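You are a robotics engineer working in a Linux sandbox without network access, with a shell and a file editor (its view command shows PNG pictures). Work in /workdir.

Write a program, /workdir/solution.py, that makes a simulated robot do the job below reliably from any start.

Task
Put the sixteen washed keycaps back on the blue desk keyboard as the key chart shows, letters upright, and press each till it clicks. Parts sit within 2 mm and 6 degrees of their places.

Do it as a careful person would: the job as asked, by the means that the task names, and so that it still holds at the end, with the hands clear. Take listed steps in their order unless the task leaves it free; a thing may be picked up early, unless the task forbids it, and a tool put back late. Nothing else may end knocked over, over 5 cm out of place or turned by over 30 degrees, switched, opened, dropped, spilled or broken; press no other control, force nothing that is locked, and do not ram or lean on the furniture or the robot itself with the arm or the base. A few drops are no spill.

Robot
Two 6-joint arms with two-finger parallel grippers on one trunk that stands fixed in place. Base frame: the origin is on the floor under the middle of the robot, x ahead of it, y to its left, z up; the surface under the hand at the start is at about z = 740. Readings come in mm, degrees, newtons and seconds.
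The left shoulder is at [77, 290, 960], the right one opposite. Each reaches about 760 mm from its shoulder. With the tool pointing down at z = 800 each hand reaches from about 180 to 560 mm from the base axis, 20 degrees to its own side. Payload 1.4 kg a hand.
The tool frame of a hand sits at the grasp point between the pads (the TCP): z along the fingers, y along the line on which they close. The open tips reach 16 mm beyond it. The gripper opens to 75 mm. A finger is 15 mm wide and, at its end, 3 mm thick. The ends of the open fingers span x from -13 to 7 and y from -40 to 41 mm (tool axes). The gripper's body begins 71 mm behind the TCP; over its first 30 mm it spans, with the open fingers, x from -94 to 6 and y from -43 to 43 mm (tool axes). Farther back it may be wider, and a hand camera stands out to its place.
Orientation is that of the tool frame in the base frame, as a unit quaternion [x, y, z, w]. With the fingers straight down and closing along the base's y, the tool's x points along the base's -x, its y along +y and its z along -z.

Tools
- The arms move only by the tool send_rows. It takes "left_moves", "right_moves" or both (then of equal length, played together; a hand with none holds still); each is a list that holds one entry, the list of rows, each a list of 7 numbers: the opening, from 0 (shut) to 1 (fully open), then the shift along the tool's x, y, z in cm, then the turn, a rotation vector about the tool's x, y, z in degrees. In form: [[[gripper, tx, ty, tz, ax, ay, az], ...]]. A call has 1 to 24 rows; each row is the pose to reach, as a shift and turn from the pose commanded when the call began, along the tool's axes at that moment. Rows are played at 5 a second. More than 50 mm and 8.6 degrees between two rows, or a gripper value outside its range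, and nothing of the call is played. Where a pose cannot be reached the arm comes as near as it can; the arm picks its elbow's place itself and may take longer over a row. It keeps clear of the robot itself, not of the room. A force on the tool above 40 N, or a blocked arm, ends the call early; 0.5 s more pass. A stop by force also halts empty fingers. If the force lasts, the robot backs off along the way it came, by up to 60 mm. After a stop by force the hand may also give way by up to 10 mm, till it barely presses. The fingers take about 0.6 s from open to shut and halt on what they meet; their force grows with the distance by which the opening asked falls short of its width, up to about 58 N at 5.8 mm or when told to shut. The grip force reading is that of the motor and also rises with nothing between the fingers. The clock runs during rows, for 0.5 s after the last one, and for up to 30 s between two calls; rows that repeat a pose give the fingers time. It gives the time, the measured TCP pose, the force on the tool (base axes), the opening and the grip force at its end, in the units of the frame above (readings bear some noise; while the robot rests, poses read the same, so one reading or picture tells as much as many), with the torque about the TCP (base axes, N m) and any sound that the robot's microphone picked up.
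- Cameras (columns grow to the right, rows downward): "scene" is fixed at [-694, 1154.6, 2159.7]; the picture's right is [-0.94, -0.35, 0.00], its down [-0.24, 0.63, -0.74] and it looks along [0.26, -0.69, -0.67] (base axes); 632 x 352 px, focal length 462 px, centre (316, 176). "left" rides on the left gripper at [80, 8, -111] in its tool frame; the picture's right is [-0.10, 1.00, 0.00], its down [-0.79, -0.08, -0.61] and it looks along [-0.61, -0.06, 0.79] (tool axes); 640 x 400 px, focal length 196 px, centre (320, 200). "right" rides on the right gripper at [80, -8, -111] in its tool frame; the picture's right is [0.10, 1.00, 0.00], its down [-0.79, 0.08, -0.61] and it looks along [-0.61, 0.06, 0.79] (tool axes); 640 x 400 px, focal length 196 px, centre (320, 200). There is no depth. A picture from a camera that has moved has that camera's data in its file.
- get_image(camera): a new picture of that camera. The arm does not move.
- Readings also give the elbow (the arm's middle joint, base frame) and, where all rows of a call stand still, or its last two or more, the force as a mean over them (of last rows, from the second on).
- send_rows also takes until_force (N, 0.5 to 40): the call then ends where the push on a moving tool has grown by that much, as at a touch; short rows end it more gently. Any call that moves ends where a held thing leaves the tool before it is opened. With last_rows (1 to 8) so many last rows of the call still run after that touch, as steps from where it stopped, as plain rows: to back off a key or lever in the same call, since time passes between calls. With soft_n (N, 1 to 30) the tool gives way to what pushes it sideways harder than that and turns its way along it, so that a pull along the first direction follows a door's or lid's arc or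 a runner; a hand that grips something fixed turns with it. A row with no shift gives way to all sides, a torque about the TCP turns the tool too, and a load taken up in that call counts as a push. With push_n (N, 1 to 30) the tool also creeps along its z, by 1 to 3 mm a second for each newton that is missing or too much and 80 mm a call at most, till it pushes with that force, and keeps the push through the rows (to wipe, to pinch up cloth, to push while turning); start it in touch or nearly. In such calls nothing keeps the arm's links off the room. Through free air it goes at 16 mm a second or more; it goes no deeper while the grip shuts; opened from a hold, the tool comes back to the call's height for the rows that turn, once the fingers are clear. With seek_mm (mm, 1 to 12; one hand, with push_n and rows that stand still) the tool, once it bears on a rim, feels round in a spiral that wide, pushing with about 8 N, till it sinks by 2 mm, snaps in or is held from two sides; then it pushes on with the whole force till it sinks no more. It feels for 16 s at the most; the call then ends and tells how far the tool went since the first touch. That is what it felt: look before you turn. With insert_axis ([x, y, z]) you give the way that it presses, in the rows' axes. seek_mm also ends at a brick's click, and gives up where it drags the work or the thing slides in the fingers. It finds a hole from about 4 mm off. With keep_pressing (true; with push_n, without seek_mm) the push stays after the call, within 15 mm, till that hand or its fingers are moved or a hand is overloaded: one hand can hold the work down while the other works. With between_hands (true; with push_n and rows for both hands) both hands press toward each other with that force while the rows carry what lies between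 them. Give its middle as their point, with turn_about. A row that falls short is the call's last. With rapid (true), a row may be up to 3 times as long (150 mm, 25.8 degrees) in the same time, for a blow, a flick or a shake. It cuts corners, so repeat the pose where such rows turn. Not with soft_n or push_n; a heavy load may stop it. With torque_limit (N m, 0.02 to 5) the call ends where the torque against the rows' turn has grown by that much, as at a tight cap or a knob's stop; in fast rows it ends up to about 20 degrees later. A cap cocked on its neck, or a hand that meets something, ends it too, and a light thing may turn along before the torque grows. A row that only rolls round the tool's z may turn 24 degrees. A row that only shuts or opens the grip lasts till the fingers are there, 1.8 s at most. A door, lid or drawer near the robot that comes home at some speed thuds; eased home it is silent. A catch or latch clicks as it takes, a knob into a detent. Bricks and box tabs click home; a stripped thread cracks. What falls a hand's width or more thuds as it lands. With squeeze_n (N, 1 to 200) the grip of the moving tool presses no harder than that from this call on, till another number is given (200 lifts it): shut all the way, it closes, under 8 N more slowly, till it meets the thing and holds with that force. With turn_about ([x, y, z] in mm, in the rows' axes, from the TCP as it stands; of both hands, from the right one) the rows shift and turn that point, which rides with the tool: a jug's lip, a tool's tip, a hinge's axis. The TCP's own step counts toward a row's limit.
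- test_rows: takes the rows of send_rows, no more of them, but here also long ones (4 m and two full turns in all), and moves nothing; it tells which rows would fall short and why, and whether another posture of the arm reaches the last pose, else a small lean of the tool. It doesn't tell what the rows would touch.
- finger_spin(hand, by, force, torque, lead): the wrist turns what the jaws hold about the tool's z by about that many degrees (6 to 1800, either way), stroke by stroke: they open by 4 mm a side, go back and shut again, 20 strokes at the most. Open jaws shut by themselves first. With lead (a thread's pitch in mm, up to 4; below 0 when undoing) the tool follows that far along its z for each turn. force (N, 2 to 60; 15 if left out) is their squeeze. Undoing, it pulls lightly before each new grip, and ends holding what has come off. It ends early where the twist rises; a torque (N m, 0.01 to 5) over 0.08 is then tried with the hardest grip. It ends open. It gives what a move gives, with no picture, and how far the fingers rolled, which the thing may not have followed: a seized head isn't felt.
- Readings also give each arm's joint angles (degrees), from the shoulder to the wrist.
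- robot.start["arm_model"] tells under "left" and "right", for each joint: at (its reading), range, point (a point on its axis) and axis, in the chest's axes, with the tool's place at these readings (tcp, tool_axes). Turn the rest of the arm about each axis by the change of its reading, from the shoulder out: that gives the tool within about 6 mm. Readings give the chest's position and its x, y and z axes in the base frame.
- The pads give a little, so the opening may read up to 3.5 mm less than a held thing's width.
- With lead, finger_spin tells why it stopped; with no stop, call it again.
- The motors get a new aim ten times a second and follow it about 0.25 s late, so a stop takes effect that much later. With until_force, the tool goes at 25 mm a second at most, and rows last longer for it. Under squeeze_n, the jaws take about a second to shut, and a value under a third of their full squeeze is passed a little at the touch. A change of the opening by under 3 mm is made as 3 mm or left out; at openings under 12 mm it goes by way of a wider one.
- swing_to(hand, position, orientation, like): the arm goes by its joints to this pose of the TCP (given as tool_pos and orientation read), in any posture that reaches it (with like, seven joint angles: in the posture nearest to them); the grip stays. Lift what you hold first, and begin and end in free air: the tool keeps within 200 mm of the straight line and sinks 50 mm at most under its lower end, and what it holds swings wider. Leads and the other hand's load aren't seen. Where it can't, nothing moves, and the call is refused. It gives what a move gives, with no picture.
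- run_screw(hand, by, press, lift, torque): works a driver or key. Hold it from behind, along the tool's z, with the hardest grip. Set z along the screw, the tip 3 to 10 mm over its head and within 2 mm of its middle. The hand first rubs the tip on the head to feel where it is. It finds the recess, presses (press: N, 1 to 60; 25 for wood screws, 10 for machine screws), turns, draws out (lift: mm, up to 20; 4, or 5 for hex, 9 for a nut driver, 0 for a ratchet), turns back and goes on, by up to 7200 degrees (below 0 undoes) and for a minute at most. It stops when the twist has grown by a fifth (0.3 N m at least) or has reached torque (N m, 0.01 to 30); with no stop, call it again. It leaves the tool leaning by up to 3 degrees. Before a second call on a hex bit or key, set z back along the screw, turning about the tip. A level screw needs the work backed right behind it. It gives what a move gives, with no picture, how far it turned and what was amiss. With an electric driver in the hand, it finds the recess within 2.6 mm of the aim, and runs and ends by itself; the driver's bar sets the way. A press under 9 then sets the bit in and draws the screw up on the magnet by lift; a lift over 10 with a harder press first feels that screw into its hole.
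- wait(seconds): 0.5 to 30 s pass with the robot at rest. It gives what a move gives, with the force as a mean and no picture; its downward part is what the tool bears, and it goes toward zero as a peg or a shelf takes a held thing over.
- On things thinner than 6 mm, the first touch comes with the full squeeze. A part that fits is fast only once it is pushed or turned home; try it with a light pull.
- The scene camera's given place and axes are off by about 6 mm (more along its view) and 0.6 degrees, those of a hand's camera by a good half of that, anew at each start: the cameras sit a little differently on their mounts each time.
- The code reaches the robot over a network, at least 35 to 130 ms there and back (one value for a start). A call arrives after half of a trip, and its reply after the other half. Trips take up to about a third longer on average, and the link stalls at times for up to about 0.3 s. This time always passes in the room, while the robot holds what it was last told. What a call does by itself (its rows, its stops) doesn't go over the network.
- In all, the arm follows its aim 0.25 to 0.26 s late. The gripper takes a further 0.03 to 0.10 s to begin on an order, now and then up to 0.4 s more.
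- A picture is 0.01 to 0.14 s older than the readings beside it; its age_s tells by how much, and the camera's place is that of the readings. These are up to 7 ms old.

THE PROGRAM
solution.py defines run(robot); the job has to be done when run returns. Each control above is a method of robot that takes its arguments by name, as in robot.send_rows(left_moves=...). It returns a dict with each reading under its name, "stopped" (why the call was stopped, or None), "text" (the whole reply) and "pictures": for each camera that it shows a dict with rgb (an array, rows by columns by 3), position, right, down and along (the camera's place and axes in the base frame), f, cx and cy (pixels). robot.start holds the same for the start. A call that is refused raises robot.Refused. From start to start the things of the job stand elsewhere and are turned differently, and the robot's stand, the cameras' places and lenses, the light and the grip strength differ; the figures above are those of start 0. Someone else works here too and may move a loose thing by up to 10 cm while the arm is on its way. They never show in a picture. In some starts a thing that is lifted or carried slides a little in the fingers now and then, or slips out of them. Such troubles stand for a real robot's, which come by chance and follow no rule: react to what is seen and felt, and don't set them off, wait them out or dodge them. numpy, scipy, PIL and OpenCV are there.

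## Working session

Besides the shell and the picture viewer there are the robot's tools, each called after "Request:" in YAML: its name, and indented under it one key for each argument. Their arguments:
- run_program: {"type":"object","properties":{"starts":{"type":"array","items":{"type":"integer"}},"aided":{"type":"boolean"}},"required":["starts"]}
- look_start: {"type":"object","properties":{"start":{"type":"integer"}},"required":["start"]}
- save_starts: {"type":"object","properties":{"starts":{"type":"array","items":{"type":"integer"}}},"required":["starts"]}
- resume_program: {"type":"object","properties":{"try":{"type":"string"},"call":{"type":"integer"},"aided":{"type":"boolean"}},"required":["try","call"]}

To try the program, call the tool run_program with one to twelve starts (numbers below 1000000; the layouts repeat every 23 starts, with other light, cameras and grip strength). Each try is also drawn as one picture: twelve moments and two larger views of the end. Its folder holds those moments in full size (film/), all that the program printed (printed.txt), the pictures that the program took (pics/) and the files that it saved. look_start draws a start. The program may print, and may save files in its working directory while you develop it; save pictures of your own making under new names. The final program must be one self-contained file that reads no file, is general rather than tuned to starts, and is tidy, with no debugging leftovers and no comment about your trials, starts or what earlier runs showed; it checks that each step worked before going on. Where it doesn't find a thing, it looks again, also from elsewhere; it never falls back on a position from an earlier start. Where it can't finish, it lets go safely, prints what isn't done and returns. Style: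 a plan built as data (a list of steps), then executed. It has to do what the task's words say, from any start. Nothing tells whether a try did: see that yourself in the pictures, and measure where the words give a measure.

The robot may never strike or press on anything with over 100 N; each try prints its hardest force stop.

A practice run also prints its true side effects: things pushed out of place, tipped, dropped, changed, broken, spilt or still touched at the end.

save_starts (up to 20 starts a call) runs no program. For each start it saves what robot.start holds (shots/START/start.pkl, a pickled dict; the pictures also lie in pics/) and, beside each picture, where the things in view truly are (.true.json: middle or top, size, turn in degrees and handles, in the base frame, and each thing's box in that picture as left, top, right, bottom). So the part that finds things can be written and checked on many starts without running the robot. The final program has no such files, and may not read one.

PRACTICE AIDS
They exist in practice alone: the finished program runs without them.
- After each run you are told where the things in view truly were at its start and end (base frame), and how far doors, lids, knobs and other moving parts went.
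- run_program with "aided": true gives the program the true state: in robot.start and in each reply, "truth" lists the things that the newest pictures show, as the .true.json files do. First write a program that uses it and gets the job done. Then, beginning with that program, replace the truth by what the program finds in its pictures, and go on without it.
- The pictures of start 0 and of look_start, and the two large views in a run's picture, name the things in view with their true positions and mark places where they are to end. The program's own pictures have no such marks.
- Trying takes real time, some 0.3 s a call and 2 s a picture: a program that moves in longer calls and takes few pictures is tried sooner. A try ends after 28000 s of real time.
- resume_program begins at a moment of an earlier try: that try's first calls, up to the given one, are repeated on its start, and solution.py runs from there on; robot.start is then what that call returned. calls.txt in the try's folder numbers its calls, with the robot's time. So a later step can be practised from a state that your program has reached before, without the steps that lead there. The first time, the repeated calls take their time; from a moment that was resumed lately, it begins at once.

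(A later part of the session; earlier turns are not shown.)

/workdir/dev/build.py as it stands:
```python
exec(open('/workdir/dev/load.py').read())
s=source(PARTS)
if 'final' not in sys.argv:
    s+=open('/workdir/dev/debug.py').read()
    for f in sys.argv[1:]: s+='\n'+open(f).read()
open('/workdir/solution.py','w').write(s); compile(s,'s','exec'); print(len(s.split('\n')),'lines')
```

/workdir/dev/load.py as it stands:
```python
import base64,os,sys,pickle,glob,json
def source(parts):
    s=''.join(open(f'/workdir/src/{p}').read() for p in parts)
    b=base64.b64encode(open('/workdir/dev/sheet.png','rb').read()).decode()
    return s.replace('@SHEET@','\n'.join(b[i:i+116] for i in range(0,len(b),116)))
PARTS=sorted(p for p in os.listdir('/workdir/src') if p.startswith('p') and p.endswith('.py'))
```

```bash
cd /workdir && ls && cp -r src src_v10 && python3 dev/build.py final && wc solution.py && diff final_v8.py solution.py | cut -c1-200 | head -200
```

```text
dev
final_v8.py
pics
runs
shots
solution.py
src
src_v1
src_v2
src_v3
src_v4
src_v5
src_v6
src_v7
src_v8
src_v9
start0
v
2141 lines
  2140  12657 105412 solution.py
46,81c46,80
< iVBORw0KGgoAAAANSUhEUgAAA1sAAAEhAQAAAAChYYcmAAALrklEQVR42u2dv4/byBXHSc9hJ4WhudIFQQbIP7DBFdEBhHhA/hEDV6RlkOJ4sCBysUDU
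< edtU8b+RJgkFAdnu/BfkQmELNylGcGEGZjSR+N5Qb6hZilo7AS6Yb7G0KHE+nJk3b8g3P+x5Tk5OTk5OTj8JRXio2oNfwsew/StU0R5z44oEfiPgCi4v
< gCWQXlJDCnDwZgZMtckzBV/mkHwCB9FcANM3D9dEOzi7oLn2VUVhmmleMUY+wuoYbhcv3ZHC9NiawnyZtWezOZRBaEuWqcPfuA9bAkwGAFMWGC+wJgFW
< AUVCUrGwwXibh/jkNMAqSDiGkvN/NGH42xRgkIaEb6dWmGhLfq5ztDNhOmGAsdcGTCchLbDsEZjsat4CCwzYxAqrADYdBZt6soNVoSgoLKY2zwEWgcHp
< 5LARooFoGCbwklRrC8tvm8VUX5hEJYXNqc1fIQzMRSRoYgCroYHJiMJ8bNuNhtXqfoeNxPObHqymP36uYQVcWdISz6sBWJezrXqrOthuFtAU8Mc+wAKE
< 8ZYi3lUWWJYYxej1ciaV+qjwDvw6mdIUWEVh0wktOHFT0bpDd5WrQVidqxJva19nUU1hvKSt+dqEFZLC0EDQ2fRg1xrWKFUQWEOtUeAlUDbphNqfgAaG
< LUG3M/EaYXbTVxTWJG+ogURGj5NhXwAwbsBYia1kMgRbtzBdZ7vEaGfajUUF1Ec5GiYehZXaGr35c07rLLPCGGZekhvqYMO+sVVjd8R4D9OElmowCAsG
< vD7AdvNBGNqzZ7QztqoITHcxGXYx4eOweR8mSuhDGwsMHwvYh4p4NF9iT10P9NRc3aj7Zhr3e+oGDjujp57gJfibkrpPrHb91GJ9Btk7hy91mzuBeQhD
< P48w1hjPKWhE2HrweYzXT36wsz+YYV+HHQZahG/0O05OTk5OTk5OTk5OTk4/NX35P6HA6yvbme/ejfEJ33FBEuMvGb4jF+M4iap0KA7f07uowg5OSgqr
< 4HXWhHEI+HN17lU33yeGsKiNhfhF0OZUQM64DiPAnUhmgUHYWR8GYbWGhW1Cfjlr7x7jcxzjBxgbtMKimxpg9ficxX4FsDZBjLLxIsIjpA5HEzaD0Igo
< jFjIs1PYITKDsKmnYQWBYQhCw4TFQGKIMAkdM/foFTqY0lZG42VsWx5hXrUwYXCRDhHaYHOgaJgOv57CvJopBjWbQQpVPgALQwssgzCgwGhgH0bidTVX
< t1CzGvYd/zTY1QBM7GENXNMWo/wN94g1mnUm4k+EvVlvKSz9lhND5oUBw3hYHyZonfVhnBajWMuGGEj6gDBo1MVsPGxuhx2dWe2JdbWgsPUSWnNNXaQe
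< ZJADsLKxGgiF+QphMcJWv6dZUfUIWEg9yBCMa1gATvaXq9ekWtERd2M11RCsOluMQsMi8Htfr36gsOICWHE2Z5GG4Y+/Xv1oOJ10NKzwrDBGYXcIw/4s
< umkoTPdZBqzGY883elbfaMD21gg2i8PbhQmLLbCMVRavjyle9ZqXb+TsQeJwmQFDazTbGcIW2L1hfwZjD+L8c8G+zvRgSWxcio8FRWiBJYrCxDt5CQxH
< HfBvZsCEBYZDruYzyBjYYbwEh/wKKPJr8jygYcyA8cYznq7KkbCUb7fYGrnliYx75ihcZUsjpobh5OTk5OTk5OTk5OTk5PSozLm2+t3TCGozfBNlxm+C
< kYCEvNtiGEzA63mCs7D1dL8KXoXhZRhhOKgQjoTl5C0Z5+NF8EKe6InRdOVBDyb5JTCfDjMgbCZKEuzAkBTT0QNjqqyET2NhFYHhOo4Y6m7GaXiDy9yA
< QeBHwrePwXojQqxMF89murIgoJRBRcQ+DdzwMrLlLDRg015cQ5mRDFZ4iisM/U4ghUxHN2hIShQTAwYGiNOkB2ATE/ZhqSbwq0lAYVOMKyEMr+/BskFY
< c5xzjbBfL5evsbkEpIT2BwqLrDAph+qMl2yX3G12BMaW7A5hcFGiYTRm2S0hEbTOtpUNFnYwrnL1nsKiPQyu0YsB5ABMj0cCTJ2FKfWxpgayZEv4PJ1Q
< D6JhhRUWDMCCzkDu3/5llssjzN/DbjCUKrChlxQGriP0FqNzdrTG++Ufk6P9s+Kr9ZIVaPNYZOAG+7CWsm9uRs7ksOkvDZhfvlovbwu4NMe7ZiZMUphp
< jbVp+nHfGvke9vEI276/X949N2HgOvp1JhBG60XGZ2EzdnQjaqPuFU4T70a+pa2d8cLirmYG7IUFFhNYUv7r3U6PVOnFI9LmQQzYNwiLBmGSL98svjrC
< Jt5L/gJXDFVwTDXM9I0GDMtv2Otz9W75Rn00vDHvuhtw9xnWWc/r22HFGdjdP7aPwdrzC7RGsz+rIgprjIJPHuuZS49jqfVhrARYooyeGr+E2QUahqsd
< JMMrRq+8ZB0Mwva4Kks/g2izxSEauDVccSl9vOKSZZ7aT37TJrijT1c635A8w1vD1lfp26vcg7CTk5OTk5OTk5OTk5PTuLdPeJtlBZ2M5pfGtLXp54aV
< OB8P99yBKEUO779ziMbERkj2AhXXfRiENmDvAx2zwNjWAvK2MEY77O/oxpz2Ngzgl355HG+BZQ64+w9EDI6wNliRAyw/B0sO+5VEvYJblV5xhOGONxDB
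< WcD2MhiBqCHqMRaWHwKESQ+2Kff3/lJ/hohGCswa11RgUAszWAzBymORHWALI3jGb1pYZ27wj6yF+RKiWakVVuQWGNmaoT7A8oUB8/z7gr3X5YgTQWNJ
< PnTrOODzq7KFvSq+G4T58jqXnjJW2/DCV6t1NyKHcS3Yr8IO+x62Tfq++HAGdohw9WClrzZHmN5JpiJkbwpnUyxUgP22fGjPTnQJnRSjlzcvTBir/c1m
< tdGRLh3LLCks5phBgEkDJoy7JDBVLJppbqyQ8pVfbVadgdhhcBYbdZq2sLS8pznD0BmZfJ3LeTydm0HqfTsjsNAGw3ETDZsCbGODkWnlSZ0F08yERRsK
< w+/MOgs1rDRgsLHZlVGMBCaaU5hvwDIbbII7aIE/TgMD9sWpQ9Se7xTmbSks9Ug762ABfgewEGDfLotHvK8upXMwtEr0IHhWaFh7Np3A4Xc2GJ29fQrj
< Bkwnn2pYmx6PDRiM+qY5H4T5VZzFfdiK1pkuOPD6PvqMbu0NwOBjmpyBqeYAmxnf7r3+dlXV2p94tD/DTgVhKYxhZNB/Z1aYZ8Kus6jfn21WuFpHw3RP
< 3WB7q6k1athsGHboYl5412bvqajJ4wIE/QyCzRgHzRcCrNEHWHgGBmN+k8d/IMwpBLi+genNz6pLYGeFC6We4TZFuL4BbRTzeQ2NMQ2Ye/R1cnJycnJy
< cnJycnJyGq3kuD/Q0zbFfY5vrmO27807WKkDL5foqvvPGppLYEw+BRaNhX1xAvv55bVQhAxgJ8V4PHEIQ7WRim5TaV6TIP9FsEMoQZzU92FnKwyvHjZw
< FgjDvcRrYynEWFgJUZFDPNUM+h1mkmNcMFkEkLPMY/cSYZvLN4TOy7DN1B42NTfKjtRSw7JJ2MGguEXsP+wuhr0qw3bm/R4G+3jH3U7s/K5AWHqVRD98
< Bti2CpMOdkg61kYQsjf3ONqQekcY7EkSBk8pxj2sDSsfYBHA5nm7w1rgRW8RJr1ZhNbIYLeVMHyKgWzxv43Y/1m0lTdrdupPh3/Enrhba1gAQftcMVh3
< EoRkyGms9veHMCXnbcwyUaqDidsT2Br2lY8nT8gZgdUd7KGDYTDYAhOfCdYMwW4BlqgnFOPekvuwf5cPf0aYnv+dathcb8+fq5vLc3aElR7AfvX3fz78
< tWyt8QgTCMso7OKccdV01giwX/yhWbewkN3dIWwe/Zdg7TZYhzPRXQdLdmEPVvPV5cXIizjqwzpHfPeWaa8f9epMsifARDGLuB3G1VLDuBQ/u6Iw/wCr
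< L4eFEa+sMLbjf+v/vINV/qa62BGLvZfj0grzLHdOYeXiUtjEmzwKs2ja7tyICrwnqH1O2ldc9qkDGU5OTk5OTk7/5/oP7CZCFPaezI4AAAAASUVORK5C
< YII=
---
> iVBORw0KGgoAAAANSUhEUgAAA1sAAAEhAQAAAAChYYcmAAALpklEQVR42u2dv4/byBXHSc9hJ4WhudKFQAbIP7DBFdEBhHhA/hEDV6RlkOJ4sCBysUDU
> edtU8b+RJgkFAdnu/BfkQmELNykouDADM5pIfG+o96hZSlo7AS6Yb7G0JHI+nJk3b8g3P+x5Tk5OTk5OTj8JhXgo24NfwMeg/at03h4zdkUM5yi4QlYX
> wGJIL64hBTh4UwbTbfJCw48ZJB/DQTUXwMzNwzXhFr6d01z7uqQww+RXnCMfYXUEt4uXbklhemJFYX6Vtt+mMyiDwJas0Pu/UR+2AFg1Bpi2wGSONQmw
> EigVJBUpG0y2eYiOvgZYCQlHUHL+jxyG5yYAgzQq+HViham25GcmR1sOMwkDTLxmMJNEZYGlj8CqruYtsDGDjaywEmCTs2ATr+pgZaByCouozUuAhWBw
> JjlshGggBoYJvCTV2sKy22Y+MRfGYUFhM2rzVwgDc1ExmhjAamhgVUhhPrbtxsBqfb/FRuL5TQ9W05OfG1gOVxa0xLNyANblbKPf6g62nY5pCniyD7Ax
> wmRLUe9KCyyNWTF6vZxVWn/UeAd+HU9oCqKksMmIFpy6KWndobvK9CCsznSBt7Wrs7CmMFnQ1nzNYXlFYWgg6Gx6sGsDa7TOCayh1qjwEiibZETtT0ED
> w5Zg2pl6jTC76WsKa+I31EBC1uOk2BcATDKYKLCVjIZgqxZm6mwbs3Zm3FiYQ30UZ8PUo7DCWKM3ey5pnaVWmMDMV+SGOtiwb2zV2B0x3sMkpqU6HoSN
> B7w+wLazQRjas8famViWBGa6mBS7mOBx2KwPUwX0oY0Fho8F4kNJPJpfYU9dD/TUUt/o+2YS9XvqBg5b1lOP8BI8p6DuE6vdPLVYn0F2zuFL0+aOYB7C
> 0M8jTDTsOQWNCFsPPo/J+skPdvYHM+zrsMNAi/BZv+Pk5OTk5OTk5OTk5OT0U9OX/xMKvL6KLX/3btgnfMcFVRh/SfEdOT+PE+vShOLwPb2LKmzhy4rC
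> Snid5TAJAX+pT73qZrvEEBa2sRA/H7c5VZAzacIIcCeVsMAg7GwOg7DawII2Ib+YtneP8TmJ8QOMDVph4U0NsPr8nEV+CbA2QYyyyTzEI6QORw6bQmhE
> 5SwW8uwYto/MIGziGVhOYBiCMDBlMZAIIkzKxMw9eoUJprSV0Xip2BQHmFfOOQwuMiFCG2wGFAMz4ddjmFcLLaBmU0ihzAZgQWCBpRAGVBgN7MNIvK6W
> +hZq1sC+k58GuxqAqR2sgWvaYqx+Iz1ijbzOVPSJsDerDYUl30piyDJnMIyH9WGK1lkfJmkxqlXVEANJHhAGjTqfng+b2WEHZ1Z7alXOKWy1gNZcUxdp
> BhmqAVjRWA2EwnyNsAhhy9/TrOj6DFhAPcgQTBrYGJzsL5evSbWiI+7GasohWHmyGJWBheD3vl7+QGH5BbD8ZM5CA8OTv17+yJxOcjYs96wwQWF3CMP+
> LLxpKMz0WQxW47HnGz2rb2SwnTWCzeLwds5hkQWWitLi9THFq17z8lnOHiocLmMwtEbezhA2x+4N+zMYe1Cnnwt2dWYGSyJ2KT4W5IEFFmsKU++qS2A4
> 6oB/UwZTFhgOufJnkHNg+/ESHPLLocivyfOAgQkGk43Hnq6KM2GJ3GywNUrLE5n0+ChcaUsjoobh5OTk5OTk5OTk5OTk5PSo+Fxb8+6Jb9wQYBb4JirY
> OeMzATF5t8UwmILXc5wKqNjKA5nDyzDCcFAhOBOWkbdknI8Xwgt5bCZGw/x8E39ksEpeAvPpMAPCpgph5SGG4AkTPWBTZSv4dC6sJDBcxxFB3UWCxlJk
> GTMYBH4q+PUxWG9ESBTJ/NnUVBYElFKoiIhFiRQERPo5Cxhs0otraB7JELmnpcbQ7whSSE10I2WwKwYDA8Rp0gOwEYd9WOgRnDUacxiN7OHc6T4sHYQ1
> hznXCPv1YvEam8uYlFAPFlhhVTVUZ7IQ2/huvSUwsRB3CIOL4kGYonW2KW2woINJnen3FBbuYHCNWQxgZkKPLTAzHgkwfRKm9ceaGshCLODzZEQ9SMRC
> v33YeAA27gzk/u1fpll1gPk72A2GUhU29ILmDDxIAI3mrJwdrPF+8cf4YP8i/2q1EDnaPBZZXD4OK0KWs2rY9BcM5hevVovbHC7N8K4Fh1UUxq2x5qYf
> 9a1R7mAfD7DN+/vF3XMOgzUkxhpNnUmE0XqpopOwqTi4Eb3W9xqniXcj35WtUYvc4q6mDPbCAosILC7+9W5rRqrM4hGE0XC94rBvEBYOwiq5eDP/6gAb
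> eS/lC1wxVMIxMTDuGxkMy2/Y60v9bvFGf2TeWHbdDbj71NQZ62IKaYXlJ2B3/9g8Bmu/n9v7s5DCGlbw8WM9c+FJLLU+TBQAizXrqfFHmF1gYLjaoRJ4
> xdkrL0UHg7A9rsoyzyDGbM0zCNgVDhH6eMUlyzyNn/ymTZAttDD5huQF3hq2vtLcXukehJ2cnJycnJycnJycnJzOe/uEt1mR08lofsGmrU0+N6zAyX8N
> hhHad1zcTWgGAZKIhWQvUH7dh0FoA+YWmpgFxrbmkLc5G+2wv6OzOe1tGMAv/OKwiADzAjBI3sA0xCwygGWnYPF+v5KwV3DLwssPMNzxBiI4DQRVMAKR
> QNTjXFi2DxDGPdi62N37S/MZIhoJMnFNhaDMLB+CFYci28PmLHgmb1pYZ27wjzTFyiogSwDzGCzPLDCyNUO9h2VzBvP8+1y8N+WIE0Gjinw4rONoP78q
> Wtir/LtBmF9dZ5Wn2Wobmft6ueqWmWBcC/arMEEuAwP497Bt0vf5hxOwfYSrByt8vT7AzE4yDDZhsARgvy0e2m9HpoSOinHXMF9wmKj99Xq5NpEuE8ss
> KCyClGoMflYMpthdEpjO580kYyukfO2X62VnIHaYIq3OS5IWlhT3NGcYOiOTr7NqFk1mPEi9a2cEFthgOG6CRZJMALa2wci08rhOx5OUw8I1heFvvM4C
> AysYDDY2u2LFSGCqOYb5DJbaYCNcDoMGMmawL44dovF8xzBvQ2GJR9pZB8MhA3AvSQCwbxf5I97XlNIpGFql8SBYIAbWfpuM4PA7G4zO3j6GSQYzyScG
> 1uZNRgwGo75JJgdhfhmlUR+2pHVmCg68vo+11K29ARh8TOITMN3sYVP2687rb5ZlbfyJR/uzWlhgqYCFVlaYx2HXadjvz9ZLXK1jYKanxv5MsFVFBjYd
> hu27mBfeNe89NTV5XIBgnkHQZ+CgeQ3HxAdYcAIGY36jx09QfAoBrm9AmIbw/bmwk8KFUs9wmyJc34A2ivm8hsaYjIV79HVycnJycnJycnJycnI6W/Fh
> f6CnbYr7HN9cz9m+N+tghQm8XKKr7j9raC6BieopsPBc2BdHsJ9fXgt5IAB2VIyHL/ZhqDZS0W0qLWsS5L8Itg8lqKP63u9sheHV/QbOCmG4l3jNlkKc
> CysgKrKPp/Kg334mOcYF4/kYcpZ64r5C2PryDaGzImgztYNN+EbZoV4YWDoKOhgUt4r8h+3FsFdF0M6838FgH++o24ld3uUIS67i8IfPANuUQdzB9klH
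> xggC8eYeRxsS7wCDPUmC8VOKcQdrw8p7WAiwWdbusDb2wrcIq7xpiNYoYLeVIHiKgWzwv43Y/Zm3lTdttvpP+39EnrpbGdgYgvaZFrDuZByQIadztbs/
> hOlq1sYoY607mLo9gq1gX/lo9IScEVjdwR46GAaDLTD1mWDNEOwWYLF+QjHuLLkP+3fx8GeEmfnfiYHNzPb8mb65PGcHWOEB7Fd//+fDX4vWGg8whbCU
> wi7OmdRNZ40A+8UfmlULC8TdHcJm4X8J1m6Dtf8mvOtg8TbowWq5vLwYZR6FfVjniO/eCuP1w16dVeIJMJVPQ2mHSb0wMFmpn11RmL+H1ZfDglCWVpjY
> yr/1T+9gpb8uL3bEauflZGWFeZY7p7Bifils5I0ehVk0aXduRI29J6h9TtpVXPqpAxlOTk5OTk5O/+f6D+7MR3P79FU8AAAAAElFTkSuQmCC
618a618,626
> def legend_turn(picture, top, key):
>     """By how much the key's legend is turned in the frame `top`, or None if it does not show well."""
>     turns = np.arange(-15, 16, 3)
>     scores = np.array([find_legend(picture, top @ turn("z", angle), key, 2)[0] for angle in turns])
>     near = np.abs(turns - turns[scores.argmax()]) <= 6
>     a, b, _ = np.polyfit(turns[near], scores[near], 2)
>     return -b / (2 * a) if scores.max() > 0.72 and scores[near].min() > 0 and abs(b) < -30 * a else None
> 
> 
1048a1057
> MOST_DROOP = 10.0
1210c1219,1220
<             self.droop = np.clip(self.droop + gain * miss, -10, 10)
---
>             self.droop = np.clip(self.droop + gain * miss, -MOST_DROOP, MOST_DROOP)
>             self.command_known &= np.abs(self.droop).max() < MOST_DROOP
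1619a1630
> TWIST_NOISE = 2.0  # by how much a legend may seem turned when it is not
1640c1651
<             arm.parked = True
---
>             arm.parked, arm.command_known = True, False  # a stop of the other arm changes its command too
1818c1829
<         """Make sure that the cap is still held as it was, and note by its legend how it has slid."""
---
>         """Make sure that the cap is still held as it was, and note by its legend how it has slid or turned."""
1823,1827c1834,1841
<         if not is_bar(key) and picture.sharpness(top) > 0.85:
<             score, offset = find_legend(picture, top, key, 5)
<             along = np.cross(held[1, :3], (0, 0, 1))  # the only level way in which the fingers let it slide
<             if score > 0.7:
<                 arm.load = arm.load._replace(pose=held @ shift(*along * (along[:2] @ offset)))
---
>         if is_bar(key) or picture.sharpness(top) < 0.45:
>             return
>         score, offset = find_legend(picture, top, key, 5)
>         along = np.cross(held[1, :3], (0, 0, 1))  # the only level way in which the fingers let it slide
>         if score > 0.7 and picture.sharpness(top) > 0.85:
>             held = held @ shift(*along * (along[:2] @ offset))
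>         twist = legend_turn(picture, top @ shift(*offset), key) or 0.0
>         arm.load = arm.load._replace(pose=held @ turn("z", twist - np.clip(twist, -TWIST_NOISE, TWIST_NOISE)))
```

```bash
cd /workdir && cat src/p6_job.py
```

```text
# ---------------------------------------------------------------- the job

CARRY_SQUEEZE, PUSH_SQUEEZE = 10, 14
PUSH_FORCES = (6, 12, 17, 22, 27)
WIDTH_SLOPE = 5 / 11  # by how much a cap narrows for each millimetre of height
PAD_GIVE = 0.35
UNCLICKED = 1.0  # by how much a cap stands higher till it clicks
TWIST_NOISE = 2.0  # by how much a legend may seem turned when it is not
OVEREXPOSED = 215  # a brightness of the table at which legends wash out
SURVEY_SPOTS = [np.array([x, y]) for x in (480, 300, 620) for y in (100, -100, 300, -300)]


class Job:
    """The steps of the plan."""

    def __init__(self, robot):
        self.scene = Scene()
        self.planner = Planner(self.scene)
        self.arms = {side: Arm(robot, side, self.scene.estimate) for side in SIDES}
        self.inspected = set()
        self.setbacks = dict.fromkeys(WASHED, "it does not show on its stem")

    # ---- getting about and looking

    def park(self, side):
        arm = self.arms[side]
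        if not arm.parked:
            arm.travel(shift(270, 450 * SIDES[side], 950) @ DOWN, 880)
            arm.parked, arm.command_known = True, False  # a stop of the other arm changes its command too

    def use(self, side):
        """This arm, with the other one out of its way."""
        for other in SIDES.keys() - {side}:
            self.park(other)
        return self.arms[side]

    def view(self, side, T):
        """Take in what the camera shows from this pose; tell whether that includes the keyboard."""
        arm = self.use(side)
        arm.asked_opening = FULL_OPENING
        arm.travel(T, TRAVEL_HEIGHT)
        arm.set_opening(FULL_OPENING)
        picture = arm.look()
        found = self.scene.see_keyboard(picture)
        if self.scene.has_keyboard:
            self.scene.see_table(picture)
        if found:
            self.scene.see_stems(picture)
        return picture, found

    def view_spot(self, spot, height, rank=0, sides=SIDES):
        views = [(cost + self.arms[side].parked, side, T)
                 for cost, side, T in self.planner.viewpoints(spot, height) if side in sides]
        if views:
            with contextlib.suppress(Trouble):
                return self.view(*sorted(views, key=first)[rank % len(views)][1:])
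        return None, False

    def measure_fingers(self, side):
        """Find where the camera truly sits, from pictures of the fingers against bare table."""
        arm = self.use(side)
        for x, y in ((260, 380), (250, 220), (330, 300), (400, 120), (260, 60), (450, 250)):
            arm.travel(shift(x, y * SIDES[side], 840) @ turn("y", 195), TRAVEL_HEIGHT)
            pictures = []
            for opening in (FULL_OPENING, 58, 42, 26):
                arm.set_opening(opening)
                pictures.append(arm.look())
            if pictures[0].table_level > OVEREXPOSED:
                self.planner.blind.add(side)
                raise Trouble(f"the {side} camera is overexposed, so that hand is not used")
            mount = fit_mount(pictures)
            if mount is not None:
                arm.mount = mount
                return
        raise Trouble(f"the {side} fingers do not show clearly")

    def find_keyboard(self):
        last = self.scene.pose("keyboard")[:2, 3] if self.scene.has_keyboard else (420, 0)
        for spot in [last, *SURVEY_SPOTS]:
            picture, found = self.view_spot(spot, 900)
            if found:
                return
            guesses = keyboard_guesses(picture, self.scene.camera(picture), set(WASHED) - self.scene.seated) if picture else []
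            if guesses and self.view_spot(guesses[0][:2, 3], 850)[1]:
                return
        raise Trouble("the keyboard is not to be seen")

    def learn_arm(self, side):
        """Look at the keyboard from several postures, which shows the arm's errors."""
        for rank, (along, height) in enumerate(((0, 860), (70, 830), (-70, 830), (0, 900))):
            self.view_spot(apply(self.scene.pose("keyboard"), (along, 0, 0))[:2], height, rank, [side])

    def find_caps(self, names):
        """Look where these caps were last, at what lies unread, and round the table, till they are found."""
        scene = self.scene
        for rank, height in enumerate((820, 810, 840)):
            visited = []
            while missing := [name for name in names if name not in scene.lying | scene.on_stem | scene.seated]:
                last = [scene.place(name) for name in missing if name in scene.estimate.placed]
                near = last[0] if last else scene.pose("keyboard")[:2, 3]
                unread, others = (sorted(spots, key=lambda spot: length(spot - near)) for spots in (scene.unread, SURVEY_SPOTS))
                views = [(spot, height + 20) for spot in last] + [(spot, height) for spot in unread]
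                views += [(spot, height + 60) for spot in others]
                reach = 250 if len(last) == len(missing) else math.inf
                views = [(spot, z) for spot, z in views
                         if length(spot - near) < reach and all(length(spot - other) > 20 for other in visited)]
                if not views:
                    break
                visited.append(views[0][0])
                self.view_spot(*views[0], rank)

    def find_on_keyboard(self, key):
        """Where on the keyboard a cap has fallen: x, y and its turn."""
        scene, misfits = self.scene, []
        for rank, along in itertools.product(range(2), (-100, 0, 100)):
            picture, found = self.view_spot(apply(scene.pose("keyboard"), (along, 0, 0))[:2], 860, rank)
            if found:
                missing = set(WASHED) - scene.seated - scene.on_stem
                misfits.append(keyboard_misfit(picture, scene.in_camera(picture, scene.pose("keyboard")), missing))
        place = worst_patch(misfits, key) if misfits else None
        if place is None:
            raise CapGone("it is not to be seen")
        return place

    def inspect(self):
        """Make sure that each cap that has clicked shows on its stem, with its legend upright."""
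        scene = self.scene
        if scene.seated == self.inspected:
            return
        scene.on_stem -= scene.seated
        for rank, name in itertools.product(range(3), WASHED):
            if name in scene.seated - scene.on_stem:
                self.view_spot(scene.slot(KEYS[name])[:2, 3], 835, rank)
        scene.seated &= scene.on_stem
        self.inspected = set(scene.seated)

    # ---- handling a cap

    def hover_over(self, arm, key, grasp):
        """Bring the open hand over the cap and make sure that the grasp still suits it."""
        scene, planned = self.scene, self.scene.pose(key.name)
        hover = shift(z=HOVER) @ pick_pose(planned, grasp)
        arm.asked_opening = pick_opening(grasp)
        arm.travel(hover, hover[2, 3] + 5)
        arm.shake(arm.aim(hover))
        picture = arm.look()
        scene.see_keyboard(picture)
        if key.name not in scene.see_table(picture) and not (key.name in scene.lying and scene.track_cap(picture, key)):
            scene.lying.discard(key.name)
            raise Trouble("it is not where it was")
        change = between(planned, scene.pose(key.name))
        if length(change[:3]) > 15 or length(change[3:]) > 15:
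            raise Trouble("it has been moved")
        if self.planner.pick_cost(key, scene.pose(key.name), grasp) == math.inf:
            raise Trouble("there is no longer room for the hand")

    def close_in(self, arm, key, grasp, height, tolerance):
        """Bring the open fingers to this height over their grasp, by what the camera shows."""
        for _ in range(3):
            arm.settle(shift(z=height) @ pick_pose(self.scene.pose(key.name), grasp), tolerance, 6)
            picture = arm.look()
            self.scene.see_keyboard(picture, search=False)
            self.scene.track_cap(picture, key)
            miss = arm.tip()[:3, 3] - pick_pose(self.scene.pose(key.name), grasp)[:3, 3] - (0, 0, height)
            if length(miss[:2]) < tolerance[0] + 0.8 and abs(miss[2]) < tolerance[1] + 0.5:
                return
        if length(miss) > 6:
            raise Trouble("the hand does not get down to it")

    def grip(self, arm, key, grasp):
        """Shut the fingers on the cap; if the grip is a good one, it is then the arm's load."""
        T = self.scene.pose(key.name)
        hold = inverse(T) @ arm.tip()
        arm.shut(CARRY_SQUEEZE)
        if upright(T) and not grasp.skew:
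            height = (grasp.width - arm.opening - PAD_GIVE) / WIDTH_SLOPE
            if 1.5 < height < 10:
                self.scene.estimate.feel(arm.side, arm.q, lowest_edge(grasp.pitch), T[2, 3] + height)
            good = abs(height - grip_height(grasp)) < 1.2 + GRIP_HEIGHT - grip_height(grasp)
            across = grasp.hold[:3, 1]  # the fingers centre the cap and square it
            hold = turn("z", math.degrees(math.asin(np.cross(hold[:3, 1], across)[2]))) @ hold
            hold[:3, 3] -= across * (across @ hold[:3, 3])
            hold[2, 3] += height - apply(hold, lowest_edge(grasp.pitch))[2]
        else:
            good, hold = grasp.width - 4.8 < arm.opening < pick_opening(grasp) - 7.5, grasp.hold
        if good:
            arm.load = Load(key, grasp, inverse(hold), arm.opening)
        return good

    def pick(self, arm, key, grasp):
        """Grip a cap that lies on the table, and lift it."""
        self.hover_over(arm, key, grasp)
        self.close_in(arm, key, grasp, 13, (2.0, 2.5))
        for _ in range(4):
            self.close_in(arm, key, grasp, 0, (1.2, 0.9))
            if self.grip(arm, key, grasp):
                self.scene.lying.discard(key.name)
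                return arm.rise(arm.tip()[2, 3] + CARRY_HEIGHT - TABLE, step=6)
            missed = arm.opening < 8
            arm.set_opening(pick_opening(grasp))
            if missed:
                break
        self.scene.lying.discard(key.name)
        raise Trouble("the fingers get no good grip on it")

    def check_load(self, arm, picture):
        """Make sure that the cap is still held as it was, and note by its legend how it has slid or turned."""
        key, _, held, opening = arm.load
        if abs(arm.opening - opening) > 1.6:
            raise Trouble("it has slid in the fingers")
        top = inverse(arm.mount) @ held @ shift(z=CAP_HEIGHT)
        if is_bar(key) or picture.sharpness(top) < 0.45:
            return
        score, offset = find_legend(picture, top, key, 5)
        along = np.cross(held[1, :3], (0, 0, 1))  # the only level way in which the fingers let it slide
        if score > 0.7 and picture.sharpness(top) > 0.85:
            held = held @ shift(*along * (along[:2] @ offset))
        twist = legend_turn(picture, top @ shift(*offset), key) or 0.0
        arm.load = arm.load._replace(pose=held @ turn("z", twist - np.clip(twist, -TWIST_NOISE, TWIST_NOISE)))

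    def release(self, arm, opening, way, **options):
        """Set the fingers to this opening, draw them out this way, and go up."""
        arm.load = None
        arm.set_opening(opening, **options)
        arm.shake(arm.aim(shift(*way) @ arm.tip()), 1.2)
        arm.rise(TRAVEL_HEIGHT - 15)

    def withdraw(self, arm, clicked=True):
        """Let go of a cap on the keyboard, and make sure that the fingers have come free of it and of the keys.

        Fingers that open between the keys can prise a neighbour loose. So they are drawn off a cap
        that has clicked lightly shut, which also tries whether it holds.
        """
        low, shut = arm.tip(), arm.opening
        for opening in [0] * clicked + [shut + 2.8, 0, shut + 2.8]:
            with contextlib.suppress(Trouble):
                self.release(arm, opening, (0, 0, 12), squeeze_n=1)
            if opening:
                arm.set_opening(shut + 12)
            if arm.opening > shut + 8 if opening else arm.opening < 8:
                return arm.rise(TRAVEL_HEIGHT - 15)
            arm.travel(low, step=5)
        raise Trouble("the fingers are stuck between the keys")

    def set_down(self, arm, goal, check=True):
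        """Carry the load to this pose on the table and let it go."""
        key, _, held, _ = arm.load
        T = goal @ inverse(held)
        above = shift(z=CARRY_HEIGHT - TABLE) @ T
        arm.travel(above, above[2, 3], step=25)
        picture = arm.look()
        self.scene.see_keyboard(picture)
        self.scene.see_table(picture)
        if check and not self.planner.is_free(key, goal[:2, 3], 12):
            raise Trouble("the spot for it is no longer free")
        arm.settle(shift(z=10) @ T, (3, 2), 2)
        arm.settle(T, (3, 1.5), 4)
        if tilt(goal) < 1:
            self.scene.estimate.put(key.name, goal, 12)
            self.scene.lying.add(key.name)
        else:
            self.scene.estimate.lose(key.name, goal)
        self.release(arm, arm.opening + 2 * FINGER_ROOM + 2, -22 * T[:3, 2])

    def sight_keyboard(self, arm):
        """Where the fingers hide the keys, look from nearer the keyboard's middle."""
        board, tip = self.scene.pose("keyboard"), arm.tip()
        in_view = apply(inverse(board), apply(tip, (45, 0, 0)))[:2]
        aside = board[:2, :2] @ (np.clip(in_view, (-95, -20), (95, 20)) - in_view)
        T = shift(*aside, CARRY_HEIGHT + CAP_HEIGHT - tip[2, 3]) @ tip
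        if self.planner.reach_cost(arm.side, T) < BARRED:
            arm.travel(T, T[2, 3], step=25)
        if not self.scene.see_keyboard(arm.look()):
            raise KeyboardGone("the keyboard is not where it was")

    def line_up(self, arm, key, held):
        """Bring the hand to just over the cap's stem; give the tip's pose for the cap to be home."""
        scene, low, hidden = self.scene, False, False
        for tries in range(8):
            cost, held = self.planner.stem_cost(key, arm.side, arm.load.pose if arm.load else held)
            if cost == math.inf:
                raise Trouble("the hand can no longer reach the stem")
            home, base = scene.slot(key) @ inverse(held), held[:3, 3]
            over = shift(z=CAP_HEIGHT + 4) @ home
            miss, askew = length((apply(arm.tip(), base) - apply(over, base))[:2]), length(between(arm.tip(), over)[3:])
            if low and miss < 1.2 + 0.15 * tries and askew < 1.6 + 0.25 * tries:
                return home, base
            low = miss < 12 and askew < 12
            if low:
                arm.settle(over, (0.9, 1.5), 3, base)
            else:
                carry = shift(z=CARRY_HEIGHT - KEY_TOPS - 4) @ over
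                arm.travel(carry, carry[2, 3], step=25)
            picture = arm.look()
            if arm.load:
                self.check_load(arm, picture)
            scene.estimate.loosen("keyboard", 0.3)
            if not scene.see_keyboard(picture) and not hidden:
                self.sight_keyboard(arm)
                low, hidden = False, True
        raise Trouble("the hand does not come to rest over the stem")

    def reach_in(self, arm, key, grasp):
        """Bring the open fingers to a cap that lies unclicked at this key's place; below the tops they have little room."""
        arm.set_opening(grasp.width + (-1.4 if grip_height(grasp) < CAP_HEIGHT - 2 else 26))
        home, base = self.line_up(arm, key, inverse(grasp.hold))
        arm.settle(shift(z=5) @ home, (0.8, 2.0), 4, base)
        arm.settle(shift(z=UNCLICKED) @ home, (1.0, 0.9), 3, base)

    def bear_down(self, arm, key, home):
        """Push down at this pose of the tip, harder and harder; tell whether the cap has clicked."""
        arm.clicked = False
        try:
            for force in PUSH_FORCES:
                if not arm.clicked:
                    arm.push(home, (0, 0, -force), squeeze_n=PUSH_SQUEEZE)
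            arm.shake(arm.aim(arm.tip()), 1.2)
        except Trouble:
            if not arm.clicked:
                raise
        self.scene.estimate.loosen("keyboard", 1.5)
        if arm.clicked:
            self.scene.note_click(key.name)
        return arm.clicked

    def push_home(self, arm, key, held):
        """Come down over the stem and push till the cap clicks."""
        for _ in range(2):
            home, base = self.line_up(arm, key, held)
            arm.settle(shift(z=5) @ home, (1.0, 2.5), 4, base)
            if arm.tip()[2, 3] < home[2, 3] + 9 and self.bear_down(arm, key, home):
                return
            arm.rise(CARRY_HEIGHT + GRIP_HEIGHT, step=5)
        raise Trouble("it does not click")

    # ---- the planner's moves

    def insert(self, arm, key, move):
        """Take the cap to its stem, push it home and let it go."""
        self.pick(arm, key, move.grasp)
        self.push_home(arm, key, arm.load.pose)
        self.withdraw(arm)

    def carry(self, arm, key, move):
        """Take the cap to another place on the table."""
        self.pick(arm, key, move.grasp)
        self.set_down(arm, move.goal)

    def drag(self, arm, key, move):
        """With shut fingers behind it, draw the cap over the table."""
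        way = (move.goal - self.scene.pose(key.name))[:2, 3]
        self.hover_over(arm, key, move.grasp)
        for height in (13, 0):
            self.close_in(arm, key, move.grasp, height, (2.0, 1.5))
        self.scene.lying.discard(key.name)
        self.scene.estimate.lose(key.name, move.goal)
        arm.slide(way * (1 + HOOK_GAP / length(way)))
        arm.rise(TRAVEL_HEIGHT - 15)

    def shove(self, arm, _, move):
        """With shut fingers at its wall, push the keyboard over the table."""
        scene, planned = self.scene, self.scene.pose("keyboard")
        way = (move.goal - planned)[:2, 3]
        if not self.view_spot(planned[:2, 3], 850, sides=[arm.side])[1]:
            raise KeyboardGone("the keyboard is not where it was")
        arm.asked_opening = 0
        for height in (HOVER, KEY_TOPS - TABLE, 0):
            if length(between(planned, scene.pose("keyboard"))) > 15:
                raise Trouble("the keyboard has been moved")
            T = shift(z=height) @ scene.pose("keyboard") @ move.grasp.hold
            arm.travel(T, T[2, 3], step=25)
            arm.settle(T, (2.0, 1.5), 4)
            scene.see_keyboard(arm.look())
        if arm.tip()[2, 3] > T[2, 3] + 5:
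            raise Trouble("the fingers do not get down beside the keyboard")
        before = scene.pose("keyboard")
        with contextlib.suppress(Trouble):
            arm.shove(way * (1 + (HOOK_GAP + 3) / length(way)))
        scene.shoved += way
        scene.estimate.put("keyboard", shift(*way) @ before)
        arm.rise(TRAVEL_HEIGHT)
        self.find_keyboard()
        scene.shoved += (scene.pose("keyboard") - before)[:2, 3] - way

    def press(self, arm, key, move):
        """Push home a cap that has fallen onto its stem: in the grip, which squares it, or else with shut fingers."""
        self.scene.on_stem.discard(key.name)
        for _ in range(3):
            self.reach_in(arm, key, move.grasp)
            self.scene.estimate.put(key.name, shift(z=UNCLICKED) @ self.scene.slot(key), 1)
            if self.grip(arm, key, move.grasp):
                self.push_home(arm, key, arm.load.pose)
                return self.withdraw(arm)
            self.withdraw(arm, clicked=False)
        arm.set_opening(0)
        self.push_home(arm, key, inverse(shift(z=CAP_HEIGHT - GRIP_HEIGHT) @ move.grasp.hold))
        arm.rise(TRAVEL_HEIGHT - 15)

    def press_again(self, arm, key, move):
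        """Grip a cap that may have popped loose, which squares it, and push it down where it is."""
        self.reach_in(arm, key, move.grasp)
        arm.shut(CARRY_SQUEEZE)
        clicked = self.bear_down(arm, key, self.scene.slot(key) @ move.grasp.hold)
        self.withdraw(arm)
        if not clicked:
            raise Trouble("it or a cap beside it has popped loose")

    def salvage(self, arm, key, move):
        """Take a cap that has fallen onto the keyboard, however it lies, and let it go just over the table."""
        self.reach_in(arm, key, move.grasp)
        arm.shut(CARRY_SQUEEZE)
        if not 8 < arm.opening < move.grasp.width + 9:
            self.withdraw(arm, clicked=False)
            raise Trouble("the fingers have missed it")
        grasp = move.grasp._replace(hold=shift(z=CAP_HEIGHT - grip_height(move.grasp)) @ move.grasp.hold)
        arm.load = Load(key, grasp, inverse(grasp.hold), arm.opening)
        self.scene.estimate.lose(key.name, arm.tip())
        self.let_go(arm)
        self.scene.lying.discard(key.name)

    def let_go(self, arm):
        """Free the hand; a cap that it still holds goes back on the table."""
        for tries_left in (2, 1, 0):
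            if arm.load:
                key, grasp, held, _ = arm.load
                with contextlib.suppress(Trouble):
                    arm.rise(CARRY_HEIGHT + GRIP_HEIGHT)
                    spots = self.planner.free_spots(key, arm.tip()[:2, 3])
                    rest = resting(key, self.scene.pose(key.name))
                    goal = self.planner.best_spot(key, spots, rest, [grasp._replace(skew=0)])[1]
                    self.set_down(arm, self.scene.pose(key.name) if goal is None else goal, tries_left)
        arm.rise(TRAVEL_HEIGHT - 15)

    def choose_move(self, name, failed):
        """Find the cap and give its key, or a stand-in for it, with its next move."""
        key = KEYS[name]
        self.find_caps([name])
        if name in self.scene.on_stem:
            return key, self.planner.on_keys(key, failed, "press_again" if name in self.scene.doubted else "press")
        if name in self.scene.lying:
            return key, self.planner.next_move(key, failed)
        return self.planner.salvage(key, *self.find_on_keyboard(key), failed)

    def make_move(self, key, move, failed):
        """Make a move; if it fails, note its grasp and free the hand."""
        if move.cost == math.inf:
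            self.scene.lying.discard(key.name)  # it may have been seen wrongly, or moved since
            raise Trouble("no hand can get at it")
        arm = self.use(move.grasp.side)
        try:
            getattr(self, move.action)(arm, key, move)
        except Trouble as trouble:
            failed.append(move.grasp)
            self.let_go(arm)
            if isinstance(trouble, KeyboardGone):
                self.find_keyboard()
            raise
        finally:
            while arm.pops:
                self.scene.note_pop(arm.pops.pop())

    def seat(self, name, limit, patience):
        """Bring one cap home, but leave it for later if a move on the table costs over `limit` or too many fail."""
        failed = []
        for _ in range(patience + 6):
            if name in self.scene.seated or not patience:
                return
            try:
                key, move = self.choose_move(name, failed)
                if name in self.scene.lying and move.cost > limit:
                    return
                self.make_move(key, move, failed)
            except Trouble as trouble:
                self.setbacks[name] = str(trouble)
                patience = 0 if isinstance(trouble, CapGone) or name in self.scene.doubted & self.scene.on_stem else patience - 1

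    def report(self):
        """Print what is not done."""
        for name in WASHED:
            if name not in self.scene.seated:
                print(f"Not done: the {name} cap; {self.setbacks[name]}.")
        print(f"{len(self.scene.seated)} of {len(WASHED)} caps have clicked home.")


def make_plan():
    """The steps in their order, each a method of Job and its arguments.

    The caps are gone through in rounds: the easy ones first, which makes room for the others.
    """
    def seat_all(limit, patience):
        return [(Job.seat, name, limit, patience) for name in WASHED]

    return [
        *((Job.measure_fingers, side) for side in SIDES),
        (Job.find_keyboard,),
        *((Job.learn_arm, side) for side in SIDES),
        (Job.find_caps, WASHED),
        *seat_all(3.5, 3),
        *seat_all(12, 3),
        *seat_all(math.inf, 6),
        (Job.inspect,),
        *seat_all(math.inf, 12),
        (Job.inspect,),
        *seat_all(math.inf, 6),
        *((Job.park, side) for side in SIDES),
    ]


def run(robot):
    job = Job(robot)
    for step, *arguments in make_plan():
        try:
            step(job, *arguments)
        except Trouble as trouble:
            print(f"In the step {step.__name__}: {trouble}.")
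            if step is Job.find_keyboard:
                break
    job.report()
```

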